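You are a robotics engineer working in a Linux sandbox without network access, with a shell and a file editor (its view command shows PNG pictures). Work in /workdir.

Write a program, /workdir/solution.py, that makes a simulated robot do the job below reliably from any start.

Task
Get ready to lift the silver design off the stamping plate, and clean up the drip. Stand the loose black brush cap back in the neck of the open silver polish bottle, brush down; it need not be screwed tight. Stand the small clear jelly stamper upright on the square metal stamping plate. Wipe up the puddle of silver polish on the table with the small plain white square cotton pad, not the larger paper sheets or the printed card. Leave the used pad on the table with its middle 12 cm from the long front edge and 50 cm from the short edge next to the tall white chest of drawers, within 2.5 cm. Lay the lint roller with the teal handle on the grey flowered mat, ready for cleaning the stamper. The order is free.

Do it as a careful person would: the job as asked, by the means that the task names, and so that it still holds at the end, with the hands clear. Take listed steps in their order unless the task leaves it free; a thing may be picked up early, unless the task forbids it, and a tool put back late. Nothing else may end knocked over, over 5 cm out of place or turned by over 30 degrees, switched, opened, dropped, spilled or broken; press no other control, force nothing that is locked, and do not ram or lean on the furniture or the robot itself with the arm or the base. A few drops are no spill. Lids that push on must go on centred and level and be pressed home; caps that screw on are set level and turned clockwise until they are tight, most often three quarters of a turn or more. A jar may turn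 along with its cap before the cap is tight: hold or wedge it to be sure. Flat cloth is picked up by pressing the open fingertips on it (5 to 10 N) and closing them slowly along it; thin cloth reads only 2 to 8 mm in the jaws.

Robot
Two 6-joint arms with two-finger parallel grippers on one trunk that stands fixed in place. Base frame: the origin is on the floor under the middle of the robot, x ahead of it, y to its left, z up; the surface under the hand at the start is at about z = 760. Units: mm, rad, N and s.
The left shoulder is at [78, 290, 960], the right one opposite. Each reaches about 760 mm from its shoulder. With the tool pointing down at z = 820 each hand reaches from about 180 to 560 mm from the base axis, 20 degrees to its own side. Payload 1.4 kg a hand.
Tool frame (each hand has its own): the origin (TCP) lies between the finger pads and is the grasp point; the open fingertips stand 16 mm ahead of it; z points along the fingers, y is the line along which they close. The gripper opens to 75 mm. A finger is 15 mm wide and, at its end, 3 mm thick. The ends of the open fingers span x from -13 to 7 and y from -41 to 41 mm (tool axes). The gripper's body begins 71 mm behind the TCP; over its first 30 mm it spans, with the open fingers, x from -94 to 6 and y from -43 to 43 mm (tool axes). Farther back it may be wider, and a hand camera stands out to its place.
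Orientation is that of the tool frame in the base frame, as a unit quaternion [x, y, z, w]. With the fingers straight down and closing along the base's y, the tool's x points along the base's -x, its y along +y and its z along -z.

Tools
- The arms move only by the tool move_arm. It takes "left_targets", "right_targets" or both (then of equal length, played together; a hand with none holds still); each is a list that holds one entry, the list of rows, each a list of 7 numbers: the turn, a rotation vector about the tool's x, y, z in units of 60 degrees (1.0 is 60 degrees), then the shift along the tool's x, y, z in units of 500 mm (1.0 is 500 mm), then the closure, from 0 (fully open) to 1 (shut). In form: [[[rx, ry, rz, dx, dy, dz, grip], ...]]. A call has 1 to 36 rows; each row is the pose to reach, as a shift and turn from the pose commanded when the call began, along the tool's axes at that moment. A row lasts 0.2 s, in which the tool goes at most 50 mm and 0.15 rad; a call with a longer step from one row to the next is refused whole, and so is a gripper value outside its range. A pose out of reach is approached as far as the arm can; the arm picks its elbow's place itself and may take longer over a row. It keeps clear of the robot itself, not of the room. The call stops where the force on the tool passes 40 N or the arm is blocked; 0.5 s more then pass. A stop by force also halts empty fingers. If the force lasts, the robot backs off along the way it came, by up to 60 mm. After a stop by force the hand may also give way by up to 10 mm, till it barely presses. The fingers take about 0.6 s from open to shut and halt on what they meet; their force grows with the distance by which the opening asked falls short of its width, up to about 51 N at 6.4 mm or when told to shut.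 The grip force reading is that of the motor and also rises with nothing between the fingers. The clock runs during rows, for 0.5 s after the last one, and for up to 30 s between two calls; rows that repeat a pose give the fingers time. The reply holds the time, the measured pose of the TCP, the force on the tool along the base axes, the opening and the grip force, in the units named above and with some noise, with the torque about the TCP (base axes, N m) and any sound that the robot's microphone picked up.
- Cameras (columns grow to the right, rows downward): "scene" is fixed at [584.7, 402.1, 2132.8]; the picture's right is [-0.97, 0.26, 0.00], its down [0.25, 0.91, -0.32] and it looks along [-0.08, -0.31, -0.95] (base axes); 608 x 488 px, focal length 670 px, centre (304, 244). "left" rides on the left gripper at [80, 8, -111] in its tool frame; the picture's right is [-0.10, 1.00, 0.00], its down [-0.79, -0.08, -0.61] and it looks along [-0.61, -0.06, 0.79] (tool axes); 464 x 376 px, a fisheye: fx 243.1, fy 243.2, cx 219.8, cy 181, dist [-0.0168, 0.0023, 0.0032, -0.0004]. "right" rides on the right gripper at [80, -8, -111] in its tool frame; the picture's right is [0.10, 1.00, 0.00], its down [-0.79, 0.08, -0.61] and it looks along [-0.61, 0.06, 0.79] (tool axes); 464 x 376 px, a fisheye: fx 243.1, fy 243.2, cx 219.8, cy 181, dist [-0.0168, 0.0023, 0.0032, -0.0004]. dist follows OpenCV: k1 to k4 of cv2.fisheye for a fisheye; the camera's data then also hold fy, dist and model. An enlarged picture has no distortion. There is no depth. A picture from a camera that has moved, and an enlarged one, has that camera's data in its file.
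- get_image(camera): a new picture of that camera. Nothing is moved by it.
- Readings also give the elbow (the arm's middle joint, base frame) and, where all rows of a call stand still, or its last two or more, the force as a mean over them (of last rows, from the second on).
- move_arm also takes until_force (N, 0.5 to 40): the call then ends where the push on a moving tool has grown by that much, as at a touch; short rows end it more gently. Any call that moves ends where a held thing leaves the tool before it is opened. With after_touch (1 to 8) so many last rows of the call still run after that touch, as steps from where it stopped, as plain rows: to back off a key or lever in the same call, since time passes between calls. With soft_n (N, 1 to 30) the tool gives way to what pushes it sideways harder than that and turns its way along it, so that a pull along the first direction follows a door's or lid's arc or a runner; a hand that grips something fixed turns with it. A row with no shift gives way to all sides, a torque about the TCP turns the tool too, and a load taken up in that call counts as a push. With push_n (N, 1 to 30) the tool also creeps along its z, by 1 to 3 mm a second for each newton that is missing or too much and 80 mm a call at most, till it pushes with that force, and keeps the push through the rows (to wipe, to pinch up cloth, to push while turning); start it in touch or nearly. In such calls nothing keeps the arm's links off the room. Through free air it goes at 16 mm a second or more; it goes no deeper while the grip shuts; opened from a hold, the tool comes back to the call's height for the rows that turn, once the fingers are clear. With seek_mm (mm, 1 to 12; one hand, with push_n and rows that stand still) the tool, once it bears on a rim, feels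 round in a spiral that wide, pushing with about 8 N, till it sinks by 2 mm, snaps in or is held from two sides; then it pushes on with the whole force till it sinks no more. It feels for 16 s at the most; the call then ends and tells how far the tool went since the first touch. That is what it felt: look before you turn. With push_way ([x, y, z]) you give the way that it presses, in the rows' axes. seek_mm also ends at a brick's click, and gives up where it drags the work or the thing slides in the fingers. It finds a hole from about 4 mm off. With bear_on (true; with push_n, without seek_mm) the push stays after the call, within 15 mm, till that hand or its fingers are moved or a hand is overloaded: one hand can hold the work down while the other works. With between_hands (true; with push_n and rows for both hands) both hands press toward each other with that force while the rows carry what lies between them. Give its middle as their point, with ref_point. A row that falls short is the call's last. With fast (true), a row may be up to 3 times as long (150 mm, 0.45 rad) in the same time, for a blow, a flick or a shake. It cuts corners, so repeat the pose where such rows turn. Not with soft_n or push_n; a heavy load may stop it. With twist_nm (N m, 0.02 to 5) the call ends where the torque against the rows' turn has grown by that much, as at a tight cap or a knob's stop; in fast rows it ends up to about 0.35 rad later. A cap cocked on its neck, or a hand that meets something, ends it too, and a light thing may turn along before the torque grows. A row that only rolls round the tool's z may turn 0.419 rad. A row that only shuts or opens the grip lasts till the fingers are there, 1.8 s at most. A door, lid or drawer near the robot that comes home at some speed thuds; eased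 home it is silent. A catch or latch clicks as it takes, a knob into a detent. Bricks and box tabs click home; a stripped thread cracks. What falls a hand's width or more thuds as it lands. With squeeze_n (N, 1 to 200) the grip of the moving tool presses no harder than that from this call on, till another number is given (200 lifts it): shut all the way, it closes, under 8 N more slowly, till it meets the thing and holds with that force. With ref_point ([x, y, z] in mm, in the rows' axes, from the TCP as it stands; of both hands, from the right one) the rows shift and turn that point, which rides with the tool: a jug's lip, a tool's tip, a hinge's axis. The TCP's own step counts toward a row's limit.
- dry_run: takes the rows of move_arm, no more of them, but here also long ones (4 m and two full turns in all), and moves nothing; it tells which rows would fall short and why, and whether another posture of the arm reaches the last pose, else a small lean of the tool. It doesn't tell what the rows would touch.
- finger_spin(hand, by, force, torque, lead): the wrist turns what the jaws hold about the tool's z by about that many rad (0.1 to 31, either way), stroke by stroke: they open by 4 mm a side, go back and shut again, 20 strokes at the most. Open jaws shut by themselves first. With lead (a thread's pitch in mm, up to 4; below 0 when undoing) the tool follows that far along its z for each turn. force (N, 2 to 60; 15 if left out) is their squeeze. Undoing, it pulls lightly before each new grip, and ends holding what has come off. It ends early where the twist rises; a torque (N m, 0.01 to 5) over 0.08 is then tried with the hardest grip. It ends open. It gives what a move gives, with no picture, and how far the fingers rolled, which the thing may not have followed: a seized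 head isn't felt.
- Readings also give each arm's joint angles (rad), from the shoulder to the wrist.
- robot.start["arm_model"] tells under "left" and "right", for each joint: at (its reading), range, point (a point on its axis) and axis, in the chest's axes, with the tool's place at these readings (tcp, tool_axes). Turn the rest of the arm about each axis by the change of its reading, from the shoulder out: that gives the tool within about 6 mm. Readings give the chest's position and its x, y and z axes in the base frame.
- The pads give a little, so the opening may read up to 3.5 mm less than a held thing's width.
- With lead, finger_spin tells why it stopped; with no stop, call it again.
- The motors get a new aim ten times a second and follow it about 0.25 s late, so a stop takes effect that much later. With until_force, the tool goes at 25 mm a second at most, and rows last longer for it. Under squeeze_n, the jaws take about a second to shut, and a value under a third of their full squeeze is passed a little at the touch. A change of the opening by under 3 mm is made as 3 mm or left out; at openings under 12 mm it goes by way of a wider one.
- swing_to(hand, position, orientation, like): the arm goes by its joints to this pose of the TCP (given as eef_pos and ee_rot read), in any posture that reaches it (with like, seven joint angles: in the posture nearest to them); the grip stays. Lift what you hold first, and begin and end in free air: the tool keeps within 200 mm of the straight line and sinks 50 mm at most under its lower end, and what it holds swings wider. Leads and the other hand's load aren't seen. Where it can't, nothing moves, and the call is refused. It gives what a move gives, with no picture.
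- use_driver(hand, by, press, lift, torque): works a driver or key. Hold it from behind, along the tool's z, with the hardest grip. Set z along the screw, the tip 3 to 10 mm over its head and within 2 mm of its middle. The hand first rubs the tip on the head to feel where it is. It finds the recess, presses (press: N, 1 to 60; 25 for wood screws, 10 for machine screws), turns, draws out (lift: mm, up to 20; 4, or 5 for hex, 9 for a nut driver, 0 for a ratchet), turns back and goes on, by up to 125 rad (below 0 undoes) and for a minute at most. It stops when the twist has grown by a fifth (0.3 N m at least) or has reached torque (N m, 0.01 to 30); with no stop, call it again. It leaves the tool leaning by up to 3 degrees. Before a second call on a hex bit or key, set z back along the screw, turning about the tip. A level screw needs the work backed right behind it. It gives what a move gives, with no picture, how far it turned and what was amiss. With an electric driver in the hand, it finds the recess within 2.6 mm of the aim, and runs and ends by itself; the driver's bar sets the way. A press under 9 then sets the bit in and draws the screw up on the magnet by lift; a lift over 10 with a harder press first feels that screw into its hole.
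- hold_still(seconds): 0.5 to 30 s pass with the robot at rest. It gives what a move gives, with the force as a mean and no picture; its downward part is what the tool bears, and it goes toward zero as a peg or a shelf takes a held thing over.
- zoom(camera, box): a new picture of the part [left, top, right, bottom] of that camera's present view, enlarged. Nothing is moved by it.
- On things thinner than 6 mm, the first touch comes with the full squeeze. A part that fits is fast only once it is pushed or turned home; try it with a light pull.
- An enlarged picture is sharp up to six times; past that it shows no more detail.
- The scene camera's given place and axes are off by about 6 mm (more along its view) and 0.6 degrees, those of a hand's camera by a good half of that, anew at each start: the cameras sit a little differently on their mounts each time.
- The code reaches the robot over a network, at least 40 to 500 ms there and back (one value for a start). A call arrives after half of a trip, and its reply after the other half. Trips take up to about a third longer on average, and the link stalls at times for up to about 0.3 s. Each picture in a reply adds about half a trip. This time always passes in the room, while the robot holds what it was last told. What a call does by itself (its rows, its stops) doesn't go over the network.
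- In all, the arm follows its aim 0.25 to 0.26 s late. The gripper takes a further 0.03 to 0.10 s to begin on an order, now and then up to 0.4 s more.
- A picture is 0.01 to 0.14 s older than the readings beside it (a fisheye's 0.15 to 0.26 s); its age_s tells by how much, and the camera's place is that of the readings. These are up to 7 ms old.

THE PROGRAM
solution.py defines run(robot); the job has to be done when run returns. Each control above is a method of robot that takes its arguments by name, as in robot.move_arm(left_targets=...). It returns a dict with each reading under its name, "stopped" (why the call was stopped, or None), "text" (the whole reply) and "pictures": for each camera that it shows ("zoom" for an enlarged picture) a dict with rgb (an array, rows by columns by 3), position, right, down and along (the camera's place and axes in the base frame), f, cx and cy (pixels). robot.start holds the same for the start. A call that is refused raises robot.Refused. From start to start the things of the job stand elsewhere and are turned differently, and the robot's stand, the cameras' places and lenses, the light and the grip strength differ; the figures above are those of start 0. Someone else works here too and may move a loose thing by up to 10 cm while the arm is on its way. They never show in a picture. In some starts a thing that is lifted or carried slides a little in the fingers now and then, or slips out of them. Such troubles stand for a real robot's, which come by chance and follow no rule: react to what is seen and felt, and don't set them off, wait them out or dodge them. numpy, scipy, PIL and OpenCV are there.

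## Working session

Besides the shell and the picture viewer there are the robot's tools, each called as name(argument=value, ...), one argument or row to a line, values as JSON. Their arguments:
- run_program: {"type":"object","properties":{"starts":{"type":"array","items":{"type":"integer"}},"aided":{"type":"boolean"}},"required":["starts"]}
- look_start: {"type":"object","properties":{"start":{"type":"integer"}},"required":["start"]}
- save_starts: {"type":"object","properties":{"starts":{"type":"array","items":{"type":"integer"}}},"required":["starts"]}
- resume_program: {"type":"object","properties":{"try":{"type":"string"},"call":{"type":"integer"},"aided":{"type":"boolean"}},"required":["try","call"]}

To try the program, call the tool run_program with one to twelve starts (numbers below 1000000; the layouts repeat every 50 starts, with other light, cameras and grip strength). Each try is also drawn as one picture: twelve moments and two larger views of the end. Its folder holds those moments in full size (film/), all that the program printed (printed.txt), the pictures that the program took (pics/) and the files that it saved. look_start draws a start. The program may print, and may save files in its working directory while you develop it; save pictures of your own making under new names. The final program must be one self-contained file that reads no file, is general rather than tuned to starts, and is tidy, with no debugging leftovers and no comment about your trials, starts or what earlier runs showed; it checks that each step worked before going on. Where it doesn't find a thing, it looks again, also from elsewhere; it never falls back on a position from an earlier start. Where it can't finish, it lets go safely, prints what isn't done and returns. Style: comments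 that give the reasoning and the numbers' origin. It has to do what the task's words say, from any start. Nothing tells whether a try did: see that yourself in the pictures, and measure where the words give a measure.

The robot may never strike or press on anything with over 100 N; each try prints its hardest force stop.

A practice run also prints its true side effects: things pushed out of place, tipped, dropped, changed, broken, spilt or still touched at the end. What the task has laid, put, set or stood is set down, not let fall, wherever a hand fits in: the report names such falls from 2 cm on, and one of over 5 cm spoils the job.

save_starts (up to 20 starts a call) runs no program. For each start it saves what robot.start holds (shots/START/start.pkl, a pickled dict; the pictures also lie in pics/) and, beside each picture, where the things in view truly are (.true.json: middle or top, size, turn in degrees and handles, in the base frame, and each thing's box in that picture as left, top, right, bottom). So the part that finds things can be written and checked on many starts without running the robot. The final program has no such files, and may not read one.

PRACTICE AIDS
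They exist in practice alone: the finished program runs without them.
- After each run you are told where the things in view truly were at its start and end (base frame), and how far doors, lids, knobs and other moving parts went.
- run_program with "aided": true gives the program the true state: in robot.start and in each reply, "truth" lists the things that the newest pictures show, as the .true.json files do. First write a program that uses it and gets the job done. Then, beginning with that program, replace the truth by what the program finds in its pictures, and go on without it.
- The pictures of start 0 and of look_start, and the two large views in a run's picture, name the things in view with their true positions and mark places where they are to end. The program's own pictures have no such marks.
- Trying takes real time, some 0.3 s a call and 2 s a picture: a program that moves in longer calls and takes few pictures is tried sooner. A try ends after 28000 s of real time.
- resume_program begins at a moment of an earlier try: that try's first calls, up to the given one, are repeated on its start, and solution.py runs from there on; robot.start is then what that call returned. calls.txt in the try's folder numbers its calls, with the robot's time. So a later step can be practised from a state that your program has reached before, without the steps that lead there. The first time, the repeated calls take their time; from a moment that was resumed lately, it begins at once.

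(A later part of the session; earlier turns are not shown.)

```bash
cd /workdir; cat > t110.py <<'E'
"edge finder, offline"
import dev,numpy as np,cv2,glob,os,pickle,sys
from scipy import ndimage
from PIL import Image
M=dev.load();np.set_printoptions(precision=1,suppress=True,linewidth=200)
if not os.path.exists('edges.pkl'):
    out=[]
    for run in sorted(os.listdir('runs')):
        if not os.path.exists(f'runs/{run}/views.pkl') or int(run[:3])<42: continue
        V=dev.views(run,M);mats=[v for v in V if v.tag=='mat']
        if not mats: continue
        m=mats[0];c,yaw=m.extra['centre'],m.extra['yaw'];C=dev.calls(run);facing=np.pi/4 if run[:3]=='057' else 0.
        ns=[n for n,x in enumerate(C) if x[0]=='get_image' and x[1]['camera']=='scene' and n<=m.extra['n']]
        s=M.View(dev.reply(run,ns[-1],C)['pictures']['scene']).placed(m.C,m.R)
        out.append((run,'scene',dict(s.__dict__),c,yaw,facing))
        for v in V:
            if v.tag in('edge','hand'): out.append((run,'hand',dict(v.__dict__),c,yaw,facing))
    pickle.dump(out,open('edges.pkl','wb'))
D=pickle.load(open('edges.pkl','rb'));print(len(D))
def view(d):
    v=M.View.__new__(M.View);v.__dict__.update(d);return v
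E
python t110.py
python - <<'E'
import sys;sys.path.insert(0,'/workdir')
from ed import *
cut('f_survey.py','def table_edge(',None,'''def table_edge(view, stand, start, out, half):
    """A point of the table's edge and its outward direction, or None.

    It is the first sharp and straight step on rays from start outward, up to half to either side;
    a shadow's edge is soft. A ray that comes out from behind something may be past the edge already.
    """
    side, offsets, reach = np.cross(UP, out), np.arange(-half, half + 1, 2.0), np.arange(360.0)
    points = start + offsets[:, None, None] * side + reach[:, None] * out
    shade = np.log(view.sample(points) + 12.0)
    fine, wide = (np.linalg.norm(ndimage.gaussian_filter(shade, (2, blur, 0), order=(0, 1, 0)), axis=2)
                  for blur in (3, 9))
    seen = (view.inset(points) > 0) & ~behind(stand, view.C, points)
    if view.dist is not None:  # a hand camera: above the fingertips, and inside the fisheye's rim
        uv = view.pixels(points) - view.centre
        seen &= (uv[..., 1] < -42) & (np.linalg.norm(uv, axis=-1) < 260)
    step = (fine - wide) * ndimage.minimum_filter(seen, (5, 13))
    first = (step > 0.008).argmax(1)
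    k, rise = peak(np.where(np.abs(reach - first[:, None] - 3) <= 6, step, 0))
    clear = (seen | (np.abs(reach - k[:, None] + 10) > 20)).all(1) & (rise > 0.008) & (k > 30)
    offsets, k = offsets[clear], k[clear]
    slopes = np.linspace(-0.06, 0.06, 25)[:, None]
    for place in np.arange(30, 360, 1.0):
        votes = np.abs(k - place - slopes * offsets) < 1.5
        if votes.sum(1).max() >= 20:
            good = votes[votes.sum(1).argmax()]
            for _ in range(4):
                line = np.polyfit(offsets[good], k[good], 1)
                good = np.abs(np.polyval(line, offsets) - k) < 2.5
            middle = offsets[good].mean()
            return start + middle * side + np.polyval(line, middle) * out, unit(out - line[0] * side), good.sum()
    return None
''')
sub('d_plan.py','''def clearance(''','''def behind(obstacle, eye, points):
    """Which points of the table an obstacle may hide from an eye."""
    distance, top = obstacle
    passing = points + (eye - points) * (top - TABLE_Z) / (eye[2] - TABLE_Z)
    return np.minimum(distance(points), distance(passing)) < 10


def clearance(''')
E
cat >> t110.py <<'E'
for run,kind,d,c,yaw,facing in D:
    v=view(d);R=M.turn(2,yaw);st=M.robot_stand(facing);loc=lambda p:(p-c)@R
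    if kind=='scene': res={'front':M.table_edge(v,st,M.at_height(c+R@[-200,-100,0],760),-R[:,0],400)}
    else: res={'front':M.table_edge(v,st,M.at_height(c+R@[-200,-550,0],760),-R[:,0],150),'side':M.table_edge(v,st,M.at_height(c+R@[-418+160,-480,0],760),-R[:,1],140)}
    s=''
    for k,r in res.items():
        if r is None: s+=f' {k} -'
        else:
            e=(-418-loc(r[0])[0]) if k=='front' else (-750-loc(r[0])[1]);a=np.degrees(np.cross(r[1],-R[:,0 if k=='front' else 1])[2])
            s+=f' {k} {e:.0f} {a:.1f}d n{r[2]}'+(' !!!' if abs(e)>7 else '')
    print(f'{run[:3]}_{run[9:]} {kind[0]} x{c[0]:.0f}{s}',end=' | ')
E
python t110.py
```

```text
355
355
042_1 s x599 front -72 0.1d n206 !!! | 042_10 s x595 front -72 3.2d n39 !!! | 042_11 s x601 front -71 1.6d n76 !!! | 042_13 s x601 front -70 -3.2d n61 !!! | 042_19 s x594 front -73 4.0d n21 !!! | 042_2 s x658 front -186 0.2d n22 !!! | 042_4 s x590 front -185 -2.6d n28 !!! | 042_6 s x599 front -72 -0.2d n172 !!! | 042_7 s x650 front -16 0.9d n135 !!! | 042_8 s x543 front -185 -2.9d n20 !!! | 042_9 s x595 front -72 -0.1d n244 !!! | 043_0 s x645 front -19 0.2d n148 !!! | 043_1 s x599 front -186 -0.1d n22 !!! | 043_10 s x595 front -72 3.2d n39 !!! | 043_11 s x601 front -71 1.6d n76 !!! | 043_13 s x601 front -70 -3.2d n61 !!! | 043_19 s x594 front -74 1.0d n39 !!! | 043_2 s x658 front -186 0.2d n23 !!! | 043_4 s x590 front -185 -2.6d n28 !!! | 043_6 s x599 front -73 -0.3d n119 !!! | 043_7 s x650 front -16 0.9d n135 !!! | 043_8 s x543 front -185 -3.0d n20 !!! | 043_9 s x595 front -72 -0.1d n245 !!! | 044_1 s x599 front -186 -0.1d n22 !!! | 044_13 s x601 front -70 -3.2d n61 !!! | 044_19 s x594 front -74 0.9d n40 !!! | 044_4 s x590 front -185 -2.6d n28 !!! | 044_6 s x599 front -72 -0.7d n84 !!! | 044_9 s x595 front -72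 -0.1d n245 !!! | 045_1 s x599 front -186 -0.0d n21 !!! | 045_13 s x601 front -70 -3.2d n61 !!! | 045_19 s x594 front -73 4.9d n21 !!! | 045_6 s x599 front -72 -0.2d n168 !!! | 045_8 s x543 front -185 -2.9d n20 !!! | 045_9 s x595 front -72 -0.1d n245 !!! | 046_19 s x594 front -73 4.9d n21 !!! | 046_9 s x595 front -72 -0.1d n244 !!! | 047_1 s x599 front -186 -0.0d n21 !!! | 047_11 s x601 front -71 1.6d n76 !!! | 047_13 s x601 front -70 -3.2d n61 !!! | 047_19 s x594 front -73 5.0d n21 !!! | 047_6 s x599 front -73 -0.5d n102 !!! | 047_7 s x650 front -16 0.9d n135 !!! | 047_8 s x543 front -185 -3.0d n20 !!! | 047_9 s x595 front -72 -0.1d n246 !!! | 048_0 s x645 front -19 0.2d n151 !!! | 048_0 h x645 front 0 0.7d n32 side 1 0.4d n101 | 048_10 s x595 front -73 3.3d n37 !!! | 048_10 h x595 front -70 1.8d n21 !!! side 0 0.4d n51 | 048_13 s x601 front -71 -2.6d n61 !!! | 048_13 h x601 front 1 0.7d n33 side 0 0.4d n94 | 048_19 s x594 front -73 -0.7d n103 !!! | 048_19 h x594 front 0 0.6d n29 side 0 0.5d n108 | 048_2 s x658 front -15 -0.6d n98 !!! | 048_2 h x658 front 0 0.4d n32 side -0 0.5d n107 | 048_3 s x652 front -19 3.5d n35 !!! | 048_3 h x652 front -1 0.3d n31 side -0 0.4d n98 | 048_4 s x590 front -185 -3.0d n27 !!! | 048_4 h x590 front -1 0.3d n29 side -1 0.3d n107 | 048_6 s x599 front -74 -1.7d n56 !!! | 048_6 h x599 front -0 0.9d n34 side 0 0.3d n78 | 048_7 s x650 front -16 0.9d n139 !!! | 048_7 h x650 front 1 0.9d n35 side 2 0.5d n95 | 048_8 s x544 front -185 -1.8d n20 !!! | 048_8 h x544 front -124 5.9d n27 !!! side 1 0.3d n98 | 049_0 s x645 front -19 0.2d n156 !!! | 049_0 h x645 front -0 0.4d n35 side 0 0.4d n102 | 049_10 s x595 front -73 3.3d n37 !!! | 049_10 h x595 front -72 1.1d n28 !!! side -230 7.4d n24 !!! | 049_13 s x601 front -71 -2.7d n61 !!! | 049_13 h x601 front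 -0 0.8d n30 side -0 0.4d n89 | 049_19 s x594 front -73 -1.1d n69 !!! | 049_19 h x594 front -0 1.0d n31 side 0 0.5d n108 | 049_2 s x658 front -15 -0.5d n97 !!! | 049_2 h x658 front -0 1.2d n32 side 1 0.4d n108 | 049_3 s x652 front -19 3.5d n35 !!! | 049_3 h x652 front 0 0.4d n30 side -0 0.3d n101 | 049_7 s x650 front -16 0.9d n139 !!! | 049_8 s x544 front -185 -1.9d n20 !!! | 049_8 h x544 front -125 1.7d n25 !!! side -1 0.4d n100 | 050_1 s x599 front -72 0.0d n217 !!! | 050_11 s x601 front -71 1.7d n77 !!! | 050_12 s x597 front -185 -1.8d n22 !!! | 050_5 s x601 front -185 -1.7d n23 !!! | 050_7 s x650 front -16 0.9d n139 !!! | 050_9 s x595 front -72 -0.1d n245 !!! | 051_14 s x651 front -19 -2.2d n47 !!! | 051_14 h x651 front - side -2 0.3d n113 | 051_15 s x646 front -18 0.0d n123 !!! | 051_15 h x646 front 0 1.2d n27 side -0 0.6d n107 | 051_16 s x600 front -72 0.0d n234 !!! | 051_16 h x600 front -70 3.8d n22 !!! side 0 0.4d n82 | 051_17 s x543 front -129 3.7d n23 !!! | 051_17 h x543 front -124 4.0d n26 !!! side 0 0.4d n109 | 051_17 h x543 front -125 1.8d n29 !!! side -0 -0.0d n113 | 051_17 h x543 front -126 -0.3d n24 !!! side -0 0.3d n123 | 051_17 h x543 front -126 -0.3d n24 !!! side -0 0.3d n123 | 051_17 h x543 front -125 1.0d n30 !!! side -0 0.5d n104 | 051_17 h x543 front -124 0.9d n27 !!! side -0 0.0d n120 | 051_17 h x543 front -125 -0.3d n26 !!! side -0 0.2d n121 | 051_17 h x543 front -125 -0.3d n26 !!! side -0 0.2d n121 | 051_17 h x543 front -124 -3.4d n28 !!! side 0 0.4d n108 | 051_17 h x543 front -126 -3.2d n25 !!! side -1 0.0d n117 | 051_17 h x543 front -125 1.3d n30 !!! side -0 0.2d n132 | 051_17 h x543 front -125 -0.2d n26 !!! side 1 0.4d n109 | 051_17 h x543 front -125 4.8d n22 !!! side -1 0.0d n118 | 051_17 h x543 front 0 0.4d n47 side 0 0.1d n127 | 051_17 h x543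 front 0 0.4d n47 side 0 0.1d n127 | 051_18 s x652 front -21 -3.2d n44 !!! | 051_18 h x652 front -1 1.1d n30 side -0 0.3d n101 | 051_20 s x602 front -186 -0.8d n20 !!! | 051_20 h x602 front -1 0.9d n30 side -1 0.5d n83 | 051_21 s x593 front -71 -0.1d n174 !!! | 051_21 h x593 front -0 0.6d n40 side -0 0.4d n91 | 051_22 s x606 front -73 0.2d n201 !!! | 051_22 h x606 front -70 -1.3d n26 !!! side 0 0.4d n66 | 052_14 s x651 front -19 -2.2d n47 !!! | 052_14 h x651 front -17 -1.0d n30 !!! side -1 -0.8d n34 | 052_14 h x651 front -16 0.2d n25 !!! side - | 052_17 s x543 front -129 3.7d n23 !!! | 052_17 h x543 front -125 0.8d n32 !!! side -0 -0.8d n35 | 052_17 h x543 front -125 0.8d n32 !!! side -0 -0.8d n35 | 052_17 h x543 front 0 0.1d n115 side - | 052_17 h x543 front 0 0.1d n115 side - | 052_23 s x548 front -185 -1.1d n23 !!! | 052_23 h x548 front -126 0.2d n32 !!! side -174 0.7d n34 !!! | 052_23 h x548 front -126 0.2d n32 !!! side -174 0.7d n34 !!! | 052_23 h x548 front -0 -0.0d n53 side -175 0.1d n35 !!! | 052_23 h x548 front -0 -0.0d n53 side -175 0.1d n35 !!! | 052_23 h x548 front -126 -0.2d n31 !!! side -175 -1.4d n35 !!! | 052_23 h x548 front -126 -0.2d n31 !!! side -175 -1.4d n35 !!! | 052_23 h x548 front -126 0.0d n32 !!! side -175 0.7d n33 !!! | 052_23 h x548 front -126 0.0d n32 !!! side -175 0.7d n33 !!! | 052_23 h x548 front -121 -1.2d n28 !!! side -174 -1.8d n32 !!! | 052_23 h x548 front -121 -1.2d n28 !!! side -174 -1.8d n32 !!! | 052_23 h x548 front -0 -0.0d n53 side -176 0.6d n34 !!! | 052_23 h x548 front -0 -0.0d n53 side -176 0.6d n34 !!! | 052_23 h x548 front -127 -0.8d n29 !!! side -174 -1.3d n34 !!! | 052_23 h x548 front -127 -0.8d n29 !!! side -174 -1.3d n34 !!! | 052_23 h x548 front -128 -1.6d n26 !!! side -174 0.4d n33 !!! | 052_23 h x548 front -128 -1.6d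 n26 !!! side -174 0.4d n33 !!! | 052_23 h x548 front -128 -1.1d n26 !!! side -174 0.5d n34 !!! | 052_23 h x548 front -128 -1.1d n26 !!! side -174 0.5d n34 !!! | 052_23 h x548 front -1 -0.0d n53 side -176 0.4d n35 !!! | 052_23 h x548 front -1 -0.0d n53 side -176 0.4d n35 !!! | 052_23 h x548 front -126 -0.2d n29 !!! side -175 -1.3d n34 !!! | 052_23 h x548 front -126 -0.2d n29 !!! side -175 -1.3d n34 !!! | 052_23 h x548 front -125 -0.3d n40 !!! side -175 0.9d n34 !!! | 052_23 h x548 front -125 -0.3d n40 !!! side -175 0.9d n34 !!! | 052_23 h x548 front -126 0.7d n38 !!! side -174 -0.2d n35 !!! | 052_23 h x548 front -126 0.7d n38 !!! side -174 -0.2d n35 !!! | 052_23 h x548 front -0 -0.0d n53 side -176 -0.9d n35 !!! | 052_23 h x548 front -0 -0.0d n53 side -176 -0.9d n35 !!! | 052_23 h x548 front -127 -1.3d n25 !!! side -174 -1.4d n35 !!! | 052_23 h x548 front -127 -1.3d n25 !!! side -174 -1.4d n35 !!! | 052_23 h x548 front -127 -0.7d n31 !!! side -174 0.7d n32 !!! | 052_23 h x548 front -127 -0.7d n31 !!! side -174 0.7d n32 !!! | 052_23 h x548 front -126 0.4d n30 !!! side -174 -0.4d n35 !!! | 052_23 h x548 front -126 0.4d n30 !!! side -174 -0.4d n35 !!! | 052_23 h x548 front -0 -0.0d n52 side -175 0.3d n35 !!! | 052_23 h x548 front -0 -0.0d n52 side -175 0.3d n35 !!! | 052_23 h x548 front -128 -2.1d n23 !!! side -175 0.0d n35 !!! | 052_23 h x548 front -128 -2.1d n23 !!! side -175 0.0d n35 !!! | 052_23 h x548 front -126 0.4d n32 !!! side -174 0.5d n32 !!! | 052_23 h x548 front -126 0.4d n32 !!! side -174 0.5d n32 !!! | 052_23 h x548 front -126 -0.0d n35 !!! side -174 0.8d n34 !!! | 052_23 h x548 front -126 -0.0d n35 !!! side -174 0.8d n34 !!! | 052_23 h x548 front -0 -0.0d n53 side -175 0.3d n34 !!! | 052_23 h x548 front -0 -0.0d n53 side -175 0.3d n34 !!! | 052_23 h x548 front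 -128 -1.5d n25 !!! side -175 -0.9d n34 !!! | 052_23 h x548 front -128 -1.5d n25 !!! side -175 -0.9d n34 !!! | 052_23 h x548 front -128 -0.7d n27 !!! side -175 0.9d n33 !!! | 052_23 h x548 front -128 -0.7d n27 !!! side -175 0.9d n33 !!! | 052_23 h x548 front -121 -0.1d n38 !!! side -174 0.8d n32 !!! | 052_23 h x548 front -121 -0.1d n38 !!! side -174 0.8d n32 !!! | 052_23 h x548 front -0 -0.1d n53 side -175 -1.2d n35 !!! | 052_23 h x548 front -0 -0.1d n53 side -175 -1.2d n35 !!! | 052_23 h x548 front -127 -1.2d n29 !!! side -174 2.4d n34 !!! | 052_23 h x548 front -127 -1.2d n29 !!! side -174 2.4d n34 !!! | 052_23 h x548 front -126 -0.6d n29 !!! side -174 -0.3d n32 !!! | 052_23 h x548 front -126 -0.6d n29 !!! side -174 -0.3d n32 !!! | 052_23 h x548 front -128 -0.1d n33 !!! side -175 -0.1d n35 !!! | 052_23 h x548 front -128 -0.1d n33 !!! side -175 -0.1d n35 !!! | 052_23 h x548 front 0 0.0d n53 side -176 1.0d n34 !!! | 052_23 h x548 front 0 0.0d n53 side -176 1.0d n34 !!! | 052_23 h x548 front -126 -0.2d n32 !!! side -175 -0.0d n34 !!! | 052_23 h x548 front -126 -0.2d n32 !!! side -175 -0.0d n34 !!! | 052_23 h x548 front -127 -0.7d n31 !!! side -175 1.8d n34 !!! | 052_23 h x548 front -127 -0.7d n31 !!! side -175 1.8d n34 !!! | 052_24 s x603 front -72 0.2d n169 !!! | 052_24 h x603 front -73 0.5d n42 !!! side -175 -1.6d n26 !!! | 052_24 h x603 front -72 -0.6d n34 !!! side -175 0.7d n27 !!! | 052_25 s x593 front -186 -4.4d n20 !!! | 052_25 h x593 front -71 -3.0d n22 !!! side -0 -1.1d n20 | 052_25 h x593 front -72 2.8d n29 !!! side - | 052_25 h x593 front -72 -3.7d n23 !!! side -0 -0.5d n34 | 052_25 h x593 front -72 1.7d n30 !!! side -0 0.7d n74 | 052_25 h x593 front -72 -1.6d n23 !!! side -0 -1.2d n27 | 052_25 h x593 front -71 2.0d n30 !!! side - | 052_25 h x593 front -72 -1.7d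 n24 !!! side -1 -0.7d n32 | 052_25 h x593 front -72 1.1d n28 !!! side -0 0.7d n76 | 052_25 h x593 front -72 -3.4d n29 !!! side -0 -1.0d n23 | 052_25 h x593 front -72 1.1d n28 !!! side - | 052_25 h x593 front -72 -2.1d n27 !!! side -0 -0.3d n34 | 052_25 h x593 front -72 0.1d n27 !!! side 0 0.7d n74 | 052_25 h x593 front -72 -3.1d n23 !!! side -0 -0.8d n21 | 052_25 h x593 front -71 1.0d n29 !!! side - | 052_25 h x593 front -72 8.1d n27 !!! side -0 -0.4d n35 | 052_25 h x593 front -71 -0.1d n30 !!! side -0 0.8d n73 | 052_25 h x593 front -71 -2.1d n23 !!! side -0 -1.1d n27 | 052_25 h x593 front -71 1.0d n29 !!! side - | 052_25 h x593 front -72 7.0d n33 !!! side -0 0.0d n35 | 052_25 h x593 front -73 -2.5d n24 !!! side 0 0.8d n74 | 052_25 h x593 front -72 1.6d n28 !!! side -1 -0.8d n23 | 052_25 h x593 front -72 0.4d n30 !!! side - | 052_25 h x593 front -72 -0.7d n27 !!! side -1 -0.3d n35 | 052_25 h x593 front -72 5.0d n30 !!! side 0 0.5d n71 | 052_25 h x593 front -72 7.4d n25 !!! side -0 -0.9d n23 | 052_25 h x593 front -72 3.4d n29 !!! side - | 052_25 h x593 front -73 -1.9d n26 !!! side -0 -0.1d n35 | 052_25 h x593 front -71 1.4d n31 !!! side -0 0.8d n73 | 052_25 h x593 front -72 0.8d n31 !!! side -0 -1.5d n27 | 052_25 h x593 front -71 1.0d n29 !!! side - | 052_25 h x593 front -73 6.3d n26 !!! side -1 -0.4d n36 | 052_25 h x593 front -72 1.3d n30 !!! side -0 0.7d n74 | 052_26 s x643 front -18 0.1d n142 !!! | 052_26 h x643 front -18 2.1d n30 !!! side -1 -1.4d n29 | 052_26 h x643 front -3 5.0d n47 side - | 052_26 h x643 front -17 2.7d n25 !!! side -1 -0.0d n35 | 052_26 h x643 front -17 -1.2d n23 !!! side -0 0.8d n74 | 052_26 h x643 front -18 2.7d n27 !!! side -1 -0.7d n28 | 052_26 h x643 front -4 5.1d n49 side - | 052_26 h x643 front -17 2.2d n29 !!! side -1 -0.2d n31 | 052_26 h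 x643 front 0 0.0d n94 side -0 0.7d n59 | 052_26 h x643 front -18 -0.3d n28 !!! side -1 -0.2d n29 | 052_26 h x643 front -3 5.0d n49 side - | 052_26 h x643 front -17 0.5d n26 !!! side -1 -0.1d n28 | 052_26 h x643 front -17 3.2d n25 !!! side -0 0.9d n67 | 052_26 h x643 front -18 3.6d n25 !!! side -1 -0.4d n26 | 052_26 h x643 front -13 -3.1d n22 !!! side - | 052_26 h x643 front -17 1.1d n27 !!! side - | 052_26 h x643 front -17 0.8d n22 !!! side -1 1.1d n70 | 052_26 h x643 front -18 0.1d n27 !!! side -1 -0.9d n29 | 052_26 h x643 front -12 -0.3d n26 !!! side - | 052_26 h x643 front -17 2.6d n27 !!! side -0 -0.2d n32 | 052_26 h x643 front -17 2.4d n24 !!! side -0 1.0d n69 | 052_26 h x643 front -18 1.6d n27 !!! side -0 -0.8d n28 | 052_26 h x643 front -5 5.0d n47 side - | 052_26 h x643 front -17 2.0d n29 !!! side -0 -0.1d n28 | 052_26 h x643 front -18 2.4d n25 !!! side -0 1.0d n70 | 052_26 h x643 front -19 -0.3d n27 !!! side -0 -1.3d n22 | 052_26 h x643 front -12 1.8d n28 !!! side - | 052_26 h x643 front -18 1.0d n26 !!! side - | 052_26 h x643 front -16 -0.2d n23 !!! side -0 0.8d n63 | 052_26 h x643 front -18 0.4d n28 !!! side 0 -1.1d n22 | 052_26 h x643 front -4 5.3d n51 side - | 052_26 h x643 front -10 5.6d n50 !!! side -1 -0.5d n20 | 052_26 h x643 front -18 -1.0d n23 !!! side -1 0.7d n64 | 052_27 s x601 front -71 -0.0d n260 !!! | 052_27 h x601 front -71 2.0d n34 !!! side -0 -0.7d n24 | 052_27 h x601 front -70 2.6d n33 !!! side - | 052_27 h x601 front -71 1.2d n31 !!! side 0 0.2d n31 | 052_27 h x601 front -71 3.1d n35 !!! side -0 0.8d n77 | 052_27 h x601 front -71 -1.9d n27 !!! side -0 -0.5d n28 | 052_27 h x601 front -70 -2.3d n24 !!! side - | 052_27 h x601 front -71 2.4d n33 !!! side 0 -0.9d n35 | 052_27 h x601 front -70 1.6d n29 !!! side -0 0.7d n77 | 052_27 h x601 front -72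 -2.0d n31 !!! side 1 0.4d n30 | 052_27 h x601 front -69 -0.7d n26 !!! side - | 052_27 h x601 front -70 -0.6d n30 !!! side 0 0.1d n31 | 052_27 h x601 front -70 2.8d n32 !!! side 0 0.7d n79 | 052_27 h x601 front -71 -2.0d n33 !!! side -1 -0.8d n22 | 052_27 h x601 front -71 6.0d n22 !!! side - | 052_27 h x601 front -72 -3.4d n25 !!! side -0 -0.8d n32 | 052_27 h x601 front -71 3.1d n34 !!! side -0 1.0d n77 | 052_27 h x601 front -70 -1.7d n32 !!! side -0 -1.1d n23 | 052_27 h x601 front -73 1.2d n26 !!! side - | 052_28 s x539 front -126 1.8d n75 !!! | 052_28 h x539 front -127 -0.6d n37 !!! side -174 1.8d n29 !!! | 052_28 h x539 front -127 -0.6d n37 !!! side -174 1.8d n29 !!! | 052_28 h x539 front 0 -0.0d n54 side -175 -0.8d n29 !!! | 052_28 h x539 front 0 -0.0d n54 side -175 -0.8d n29 !!! | 052_29 s x607 front -74 -0.4d n102 !!! | 052_29 h x607 front -73 -0.7d n29 !!! side -228 0.2d n25 !!! | 052_29 h x607 front -71 -1.1d n26 !!! side -229 3.7d n26 !!! | 053_23 s x548 front -185 -1.1d n24 !!! | 053_23 h x548 front 0 -0.6d n30 side -159 0.6d n35 !!! | 053_23 h x548 front -126 0.5d n36 !!! side -175 -1.1d n35 !!! | 053_23 h x548 front -125 -0.1d n37 !!! side -175 1.3d n42 !!! | 053_25 s x593 front -186 -4.4d n20 !!! | 053_25 h x593 front -0 1.1d n31 side -0 0.3d n106 | 053_26 s x643 front -18 0.1d n142 !!! | 053_26 h x643 front -0 1.2d n34 side -1 0.5d n104 | 053_28 s x539 front -126 1.7d n75 !!! | 053_28 h x539 front -128 -3.7d n22 !!! side -175 -3.1d n29 !!! | 053_28 h x539 front -125 3.6d n25 !!! side -175 0.6d n32 !!! | 053_29 s x607 front -74 -0.4d n106 !!! | 053_29 h x607 front 0 1.0d n32 side 1 0.5d n101 | 053_64 s x652 front -186 -0.2d n22 !!! | 053_64 h x652 front -1 2.0d n27 side -2 0.3d n108 | 053_67 s x551 front -185 -2.4d n22 !!! | 053_67 h x551 front -125 0.1d n31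 !!! side 0 -1.2d n28 | 053_67 h x551 front -123 2.1d n22 !!! side 0 0.4d n106 | 053_78 s x543 front -125 1.7d n49 !!! | 053_78 h x543 front -124 0.1d n40 !!! side -173 2.8d n28 !!! | 053_78 h x543 front -125 2.8d n30 !!! side -176 0.0d n29 !!! | 054_50 s x654 front -19 -0.4d n132 !!! | 054_50 h x654 front 1 0.4d n36 side 2 0.3d n75 | 054_51 s x599 front -72 -1.5d n42 !!! | 054_51 h x599 front 0 0.4d n41 side 1 0.4d n91 | 054_52 s x651 front -186 -0.9d n21 !!! | 054_52 h x651 front 0 1.1d n33 side 2 0.5d n100 | 054_53 s x647 front -23 3.6d n29 !!! | 054_53 h x647 front -0 1.1d n32 side -1 0.4d n93 | 054_54 s x599 front -185 -1.1d n27 !!! | 054_54 h x599 front -0 1.2d n30 side -0 0.5d n106 | 054_55 s x600 front -73 0.2d n158 !!! | 054_55 h x600 front -70 1.8d n24 !!! side 0 0.5d n76 | 054_56 s x595 front -72 -0.7d n118 !!! | 054_56 h x595 front 0 0.8d n30 side 1 0.5d n103 | 054_57 s x641 front -19 0.9d n66 !!! | 054_57 h x641 front 0 0.5d n39 side 1 0.5d n102 | 054_58 s x540 front -185 -0.4d n26 !!! | 054_58 h x540 front -125 0.3d n30 !!! side -1 -0.9d n30 | 054_58 h x540 front -124 1.2d n22 !!! side -1 0.4d n106 | 054_59 s x598 front -71 -0.7d n152 !!! | 054_59 h x598 front 1 0.8d n42 side 2 0.5d n70 | 055_60 s x594 front -72 1.0d n122 !!! | 055_60 h x594 front -0 0.8d n31 side -0 0.4d n85 | 055_61 s x603 front -73 -0.0d n254 !!! | 055_61 h x603 front 0 0.6d n36 side 1 0.7d n73 | 055_62 s x590 front -186 -0.7d n22 !!! | 055_62 h x590 front -70 2.3d n22 !!! side -1 0.5d n80 | 055_63 s x596 front -72 0.1d n230 !!! | 055_63 h x596 front 2 0.5d n36 side 2 -0.4d n79 | 055_63 h x596 front 2 1.6d n21 side 1 -0.8d n67 | 055_63 h x596 front 2 0.7d n24 side 2 -0.4d n72 | 055_65 s x648 front -19 3.8d n24 !!! | 055_65 h x648 front -0 1.1d n30 side 0 0.4d n107 | 055_66 s x590 front -73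 0.2d n205 !!! | 055_66 h x590 front 0 0.7d n31 side 0 0.4d n86 | 055_68 s x646 front -18 -1.7d n65 !!! | 055_68 h x646 front -1 0.7d n35 side -1 0.4d n102 | 055_69 s x601 front -72 -2.2d n31 !!! | 055_69 h x601 front 0 0.6d n39 side 0 0.5d n101 | 055_70 s x593 front -72 0.7d n113 !!! | 055_70 h x593 front -71 -1.0d n25 !!! side 0 0.6d n80 | 055_71 s x599 front -74 1.8d n66 !!! | 055_71 h x599 front 0 1.3d n31 side 0 0.5d n100 | 057_38 s x539 front -5 -3.4d n57 | 057_38 h x539 front - side 5 1.1d n47 | 057_38 h x539 front - side - | 057_89 s x539 front -186 0.2d n23 !!! | 057_89 h x539 front - side 4 1.0d n60 | 057_89 h x539 front - side - | 
```

```bash
cd /workdir; python - <<'E'
import sys;sys.path.insert(0,'/workdir')
from ed import *
cut('f_survey.py','def table_edge(',None,'''def table_edge(view, stand, start, out, half, least):
    """A point of the table's edge and its outward direction, if so many mm of it are seen; else None.

    It is sought along rays from start outward, up to half to either side. The wooden floor beyond
    the edge is far redder than the table; a shadow's edge makes no such step.
    """
    side, offsets, reach = np.cross(UP, out), np.arange(-half, half + 1, 2.0), np.arange(360.0)
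    points = start + offsets[:, None, None] * side + reach[:, None] * out
    shade = np.log(view.sample(points) + 12.0)
    step = ndimage.gaussian_filter(shade[..., 0] - shade[..., 2], (0.7, 3), order=(0, 1))
    step *= ndimage.minimum_filter1d((view.inset(points) > 0) & ~behind(stand, view.C, points), 13, axis=1)
    first = (step > 0.015).argmax(1)
    k, rise = peak(np.where(np.abs(reach - first[:, None] - 5) <= 8, step, 0))
    offsets, k = offsets[rise > 0.02], k[rise > 0.02]
    places, slopes = combinations(reach, np.linspace(-0.1, 0.1, 41))
    votes = np.abs(k - places[:, None] - slopes[:, None] * offsets) < 2
    good = votes[votes.sum(1).argmax()]
    if 2 * good.sum() < least:
        return None
    slope, place = np.polyfit(offsets[good], k[good], 1)
    middle = offsets[good].mean()
    return start + middle * side + (place + slope * middle) * out, unit(out - slope * side), good.sum()
''')
E
python - <<'E'
s=open('/workdir/t110.py').read();s=s[:s.index('for run,kind,d,c,yaw,facing in D:')]
s+='''import collections
T=collections.defaultdict(list);bad=[]
for run,kind,d,c,yaw,facing in D:
    v=view(d);R=M.turn(2,yaw);st=M.robot_stand(facing);loc=lambda p:(p-c)@R
    if kind=='scene': res={'front':M.table_edge(v,st,M.at_height(c+R@[-200,-100,0],760),-R[:,0],400,160)}
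    else: res={'front':M.table_edge(v,st,M.at_height(c+R@[-200,-550,0],760),-R[:,0],150,80),'side':M.table_edge(v,st,M.at_height(c+R@[-418+160,-480,0],760),-R[:,1],150,20)}
    for k,r in res.items():
        key=(kind,k,int(round(c[0],-1)+25)//50*50,round(facing))
        if r is None: T[key].append((np.nan,np.nan,0));continue
        e=(-418-loc(r[0])[0]) if k=='front' else (-750-loc(r[0])[1]);a=np.degrees(np.cross(r[1],-R[:,0 if k=='front' else 1])[2])
        T[key].append((e,a,r[2]))
        if abs(e)>6 or (k=='front' and abs(a)>1): bad.append(f'{run[:3]}_{run[9:]} {kind} {k} {e:.0f} {a:.1f} n{r[2]}')
for key in sorted(T):
    A=np.array(T[key]);ok=np.isfinite(A[:,0]);print(key,ok.sum(),'/',len(A),*(['err',np.abs(A[ok,:2]).max(0),'n',np.percentile(A[ok,2],[0,50])] if ok.any() else []))
print(len(bad),*list(dict.fromkeys(bad))[:30],sep=' | ')
'''
open('/workdir/t110.py','w').write(s)
E
python t110.py
```

```text
355
('hand', 'front', 550, 0) 85 / 100 err [6.1 0.9] n [42. 51.]
('hand', 'front', 550, 1) 0 / 4
('hand', 'front', 600, 0) 58 / 83 err [1.8 0.8] n [ 41. 138.]
('hand', 'front', 650, 0) 35 / 52 err [5.5 0.7] n [ 41. 150.]
('hand', 'side', 550, 0) 78 / 100 err [3.4 2.5] n [15.  52.5]
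('hand', 'side', 550, 1) 2 / 4 err [4.7 0.3] n [60.  61.5]
('hand', 'side', 600, 0) 77 / 83 err [3.7 1.4] n [16. 54.]
('hand', 'side', 650, 0) 51 / 52 err [4.4 1.5] n [10. 53.]
('scene', 'front', 550, 0) 0 / 15
('scene', 'front', 550, 1) 2 / 2 err [0.3 0.1] n [145.  147.5]
('scene', 'front', 600, 0) 39 / 71 err [5.4 0.5] n [165. 207.]
('scene', 'front', 650, 0) 28 / 28 err [1.8 0.3] n [166. 219.]
4 | 052_23 hand front 6 -0.4 n42 | 052_23 hand front 6 -0.6 n42
```

```bash
cd /workdir; python - <<'E'
import sys;sys.path.insert(0,'/workdir')
from ed import *
cut('d_plan.py','def behind(','def clearance(','')
sub('f_survey.py','def table_edge(view, stand, start,','def table_edge(view, start,')
sub('f_survey.py','''ndimage.minimum_filter1d((view.inset(points) > 0) & ~behind(stand, view.C, points), 13, axis=1)''','''ndimage.minimum_filter1d(view.inset(points) > 0, 17, axis=1)''')
sub('f_survey.py','''        things = self.obstacles()[:-1] + ([] if self[PAD] is None else [block(self[PAD], 0, TABLE_Z, (27, 27))])
        for distance, _ in things:
            bare &= distance(plan.points) > 5
''','''        things = self.obstacles() + ([] if self[PAD] is None else [block(self[PAD], 0, TABLE_Z, (27, 27))])
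        for distance, _ in things:
            bare &= distance(plan.points) > 5
        distance, top = self.robot_stand  # it is bluish, too, and may be in the line of sight
        bare &= distance(plan.view.C + (plan.points - plan.view.C) / plan.zoom(top)) > 20
''')
E
sed -i 's/M.table_edge(v,st,/M.table_edge(v,/g' t110.py; python t110.py; cat > t111.py <<'E'
import dev,numpy as np
M=dev.load();np.set_printoptions(precision=1,suppress=True)
for run in ('057_start38','057_start89'):
    R=dev.Replay(run);j=M.Job(R);S=M.Survey(j.mat,j.robot_stand,{},[]);print([len(p) for p in S.puddles(S.wide)])
a=j.arms[0];a.errors*=0;a.rest=None
for f,xs,ys in((0,(548,598,648),(-50,0,50,100,150)),(45,(548,),(350,400,450)),(-45,(548,),(-300,-375))):
  a.face(np.radians(f))
  for x in xs:
    for y in ys:
        print(f,x,y,[round(float(M.stretch(a,np.array([x+dx,y+dy,z],float),M.leaning(-.4,l))),1) for dx,dy,z,l in j.FRONT_VIEWS+j.SIDE_VIEWS])
E
python t111.py
```

```text
355
('hand', 'front', 550, 0) 85 / 100 err [6.1 1. ] n [44. 53.]
('hand', 'front', 550, 1) 0 / 4
('hand', 'front', 600, 0) 58 / 83 err [1.7 1. ] n [ 40. 147.]
('hand', 'front', 650, 0) 35 / 52 err [5.5 0.8] n [ 40. 147.]
('hand', 'side', 550, 0) 78 / 100 err [3.4 2.5] n [15.  52.5]
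('hand', 'side', 550, 1) 2 / 4 err [4.7 0.2] n [63. 67.]
('hand', 'side', 600, 0) 77 / 83 err [3.7 1.4] n [16. 54.]
('hand', 'side', 650, 0) 51 / 52 err [4.4 1.5] n [10. 53.]
('scene', 'front', 550, 0) 0 / 15
('scene', 'front', 550, 1) 2 / 2 err [0.3 0.1] n [145.  147.5]
('scene', 'front', 600, 0) 71 / 71 err [2.9 0.3] n [161. 237.]
('scene', 'front', 650, 0) 28 / 28 err [1.8 0.3] n [166. 219.]
5 | 052_23 hand front 6 -0.3 n44 | 052_23 hand front 6 -0.5 n44 | 054_59 hand front 2 1.0 n43
[1349]
[1254]
0 548 -50 [inf, inf, inf, 0.3, 0.7, 0.3]
0 548 0 [inf, inf, inf, 0.2, 0.5, 0.2]
0 548 50 [inf, inf, inf, 0.2, 0.4, 0.1]
0 548 100 [inf, inf, inf, 0.2, 0.4, 0.1]
0 548 150 [inf, inf, inf, 0.3, 0.5, 0.1]
0 598 -50 [inf, inf, inf, inf, inf, inf]
0 598 0 [inf, inf, inf, 0.4, 0.7, 0.5]
0 598 50 [inf, inf, inf, 0.3, 0.5, 0.3]
0 598 100 [inf, inf, inf, 0.3, 0.4, 0.2]
0 598 150 [inf, inf, inf, 0.4, 0.4, 0.2]
0 648 -50 [inf, inf, inf, inf, inf, inf]
0 648 0 [inf, inf, inf, inf, inf, inf]
0 648 50 [inf, inf, inf, inf, inf, inf]
0 648 100 [inf, inf, inf, inf, inf, 0.7]
0 648 150 [inf, inf, inf, inf, 0.7, 0.6]
45 548 350 [inf, inf, inf, inf, inf, inf]
45 548 400 [inf, inf, inf, inf, inf, inf]
45 548 450 [inf, inf, inf, inf, inf, inf]
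-45 548 -300 [inf, inf, inf, inf, inf, inf]
-45 548 -375 [inf, inf, inf, inf, inf, inf]
```

```bash
cd /workdir; cat > t111.py <<'E'
import dev,numpy as np
M=dev.load();np.set_printoptions(precision=2,suppress=True)
j=M.Job(dev.Replay('057_start38'))
a=j.arms[0];a.errors*=0;a.rest=None
for f,xs,ys in((0,(548,648),(0,100)),(45,(548,),(350,400,450)),(-45,(548,),(-375,))):
  a.face(np.radians(f))
  for x in xs:
    for y in ys:
        o=[]
        for dx,dy,z,l in j.FRONT_VIEWS+j.SIDE_VIEWS:
            p=np.array([x+dx,y+dy,z],float);q,s=a.solve(p,M.leaning(-.4,l));g=a.feasible(q);o.append(f'{np.abs(g-q).max():.2f}/{np.linalg.norm((p-a.shoulder)[:2]):.0f}/z{a.forward(g)[0][2]:.0f}')
        print(f,x,y,*o)
a.face(0.);print(a.aside(300,400,.5),a.aside(130,490,1.22))
E
python t111.py
```

```text
0 548 0 0.00/197/z1000 0.00/213/z1000 0.00/213/z1030 0.00/289/z1000 0.00/290/z1020 0.00/309/z980
0 548 100 0.00/192/z1000 0.00/188/z1000 0.00/188/z1030 0.00/260/z1000 0.00/242/z1020 0.00/267/z980
0 648 0 0.00/294/z1000 0.00/305/z1000 0.00/305/z1030 0.00/381/z1000 0.00/374/z1020 0.00/396/z980
0 648 100 0.00/291/z1000 0.00/288/z1000 0.00/288/z1030 0.00/359/z1000 0.00/338/z1020 0.00/365/z980
45 548 350 0.00/160/z1000 0.07/120/z1001 0.21/120/z1036 0.02/110/z1000 0.22/52/z1026 0.00/81/z980
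45 548 400 0.00/210/z1000 0.00/170/z1000 0.13/170/z1032 0.00/153/z1000 0.17/96/z1024 0.00/118/z980
45 548 450 0.00/260/z1000 0.00/220/z1000 0.07/220/z1031 0.00/200/z1000 0.10/144/z1021 0.00/163/z980
-45 548 -375 0.28/637/z920 0.28/667/z913 0.28/667/z939 0.28/735/z904 0.28/755/z914 0.28/766/z885
[-0.41  0.12  1.59  1.42  1.57  0.09] [-1.22 -0.09  1.82  1.42  1.57  0.  ]
```

```bash
cd /workdir; python - <<'E'
import sys;sys.path.insert(0,'/workdir')
from ed import *
sub('f_survey.py',', unit(out - slope * side), good.sum()',', unit(out - slope * side)')
cut('h_job.py','    def edge_by_hand(','    # -- the steps','''    def edge_by_hand(self, poses, *rays):
        """A table's edge as the right hand sees it, best from where it also sees the mat and thus knows its place.

        A robot that stands at a slant does not get to those places; it looks from where the hand parks.
        """
        arm, edge = self.arms[0], None
        try:
            for dx, dy, z, lean in poses:
                p = at_height(self.mat.centre + [dx, dy, 0], z)
                if not 180 < np.linalg.norm((p - arm.shoulder)[:2]) < 560:
                    continue
                arm.swing([arm.aside(300, 400, 0.5), arm.solve(p, leaning(-0.4, lean))[0]], opening=OPEN)
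                self.robot.hold_still(seconds=0.5)
                picture = arm.picture()
                located = self.mat.locate(picture, 12) or self.mat.locate(picture, 36)
                seen = table_edge(located or picture, *rays)
                edge = seen or edge
                if seen and located:
                    break
        finally:
            arm.park()
        edge = edge or table_edge(arm.picture(), *rays) or table_edge(self.mat.scene.picture(), *rays)
        if edge is None:
            raise Trouble("the table's edge is not to be seen")
        return edge

    def find_pad_goal(self):
        """Measures from the table's edges. The chest of drawers is at its right end.

        That end is mostly beyond the scene camera's picture, and the robot's stand may hide the front edge.
        """
        if self.pad_goal is None:
            start, back = at_height(self.mat.centre + [-200, 0, 0], TABLE_Z), heading(np.pi)
            front, out = (table_edge(self.mat.scene.picture(), start - [0, 100, 0], back, 400, 160)
                          or self.edge_by_hand(self.FRONT_VIEWS, start - [0, 550, 0], back, 150, 80))
            right = np.cross(UP, out)
            start = front - 160 * out + ((start - front) @ right + 480) * right
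            side, _ = self.edge_by_hand(self.SIDE_VIEWS, start, right, 150, 30)
            self.pad_goal = (front - self.FROM_FRONT * out + ((side - front) @ right - self.FROM_SIDE) * right)[:2]
        return self.pad_goal

''')
E
python - <<'E'
s=open('/workdir/devrun.py').read()
a=s.index('def edge_after');b=s.index("wrap(M,'table_edge'")
s=s[:a]+'''def edge_after(r,view,start,out,*a):
    log('  edge',start,out,r);view.C[2]<1500 and dev.keep('edge',view)
'''+s[b:]
s=s.replace("""    T=[t for t in ST['r'].last.get('truth') or [] if 'centre' in t];""","""    T=[t for t in ST['r'].last.get('truth') or [] if 'centre' in t];""")
s=s.replace("""return f"true {np.array(c['centre'])-[*b['centre'][:2],0]} tilt""","""return f"true {M.turn(2,e.arm.facing)@(np.array(c['centre'])-[*b['centre'][:2],0])} tilt""")
open('/workdir/devrun.py','w').write(s)
E
python lint.py | tail -2; cp stub.py solution.py
```

```text
local grips arm 1542
2062 lines []
```

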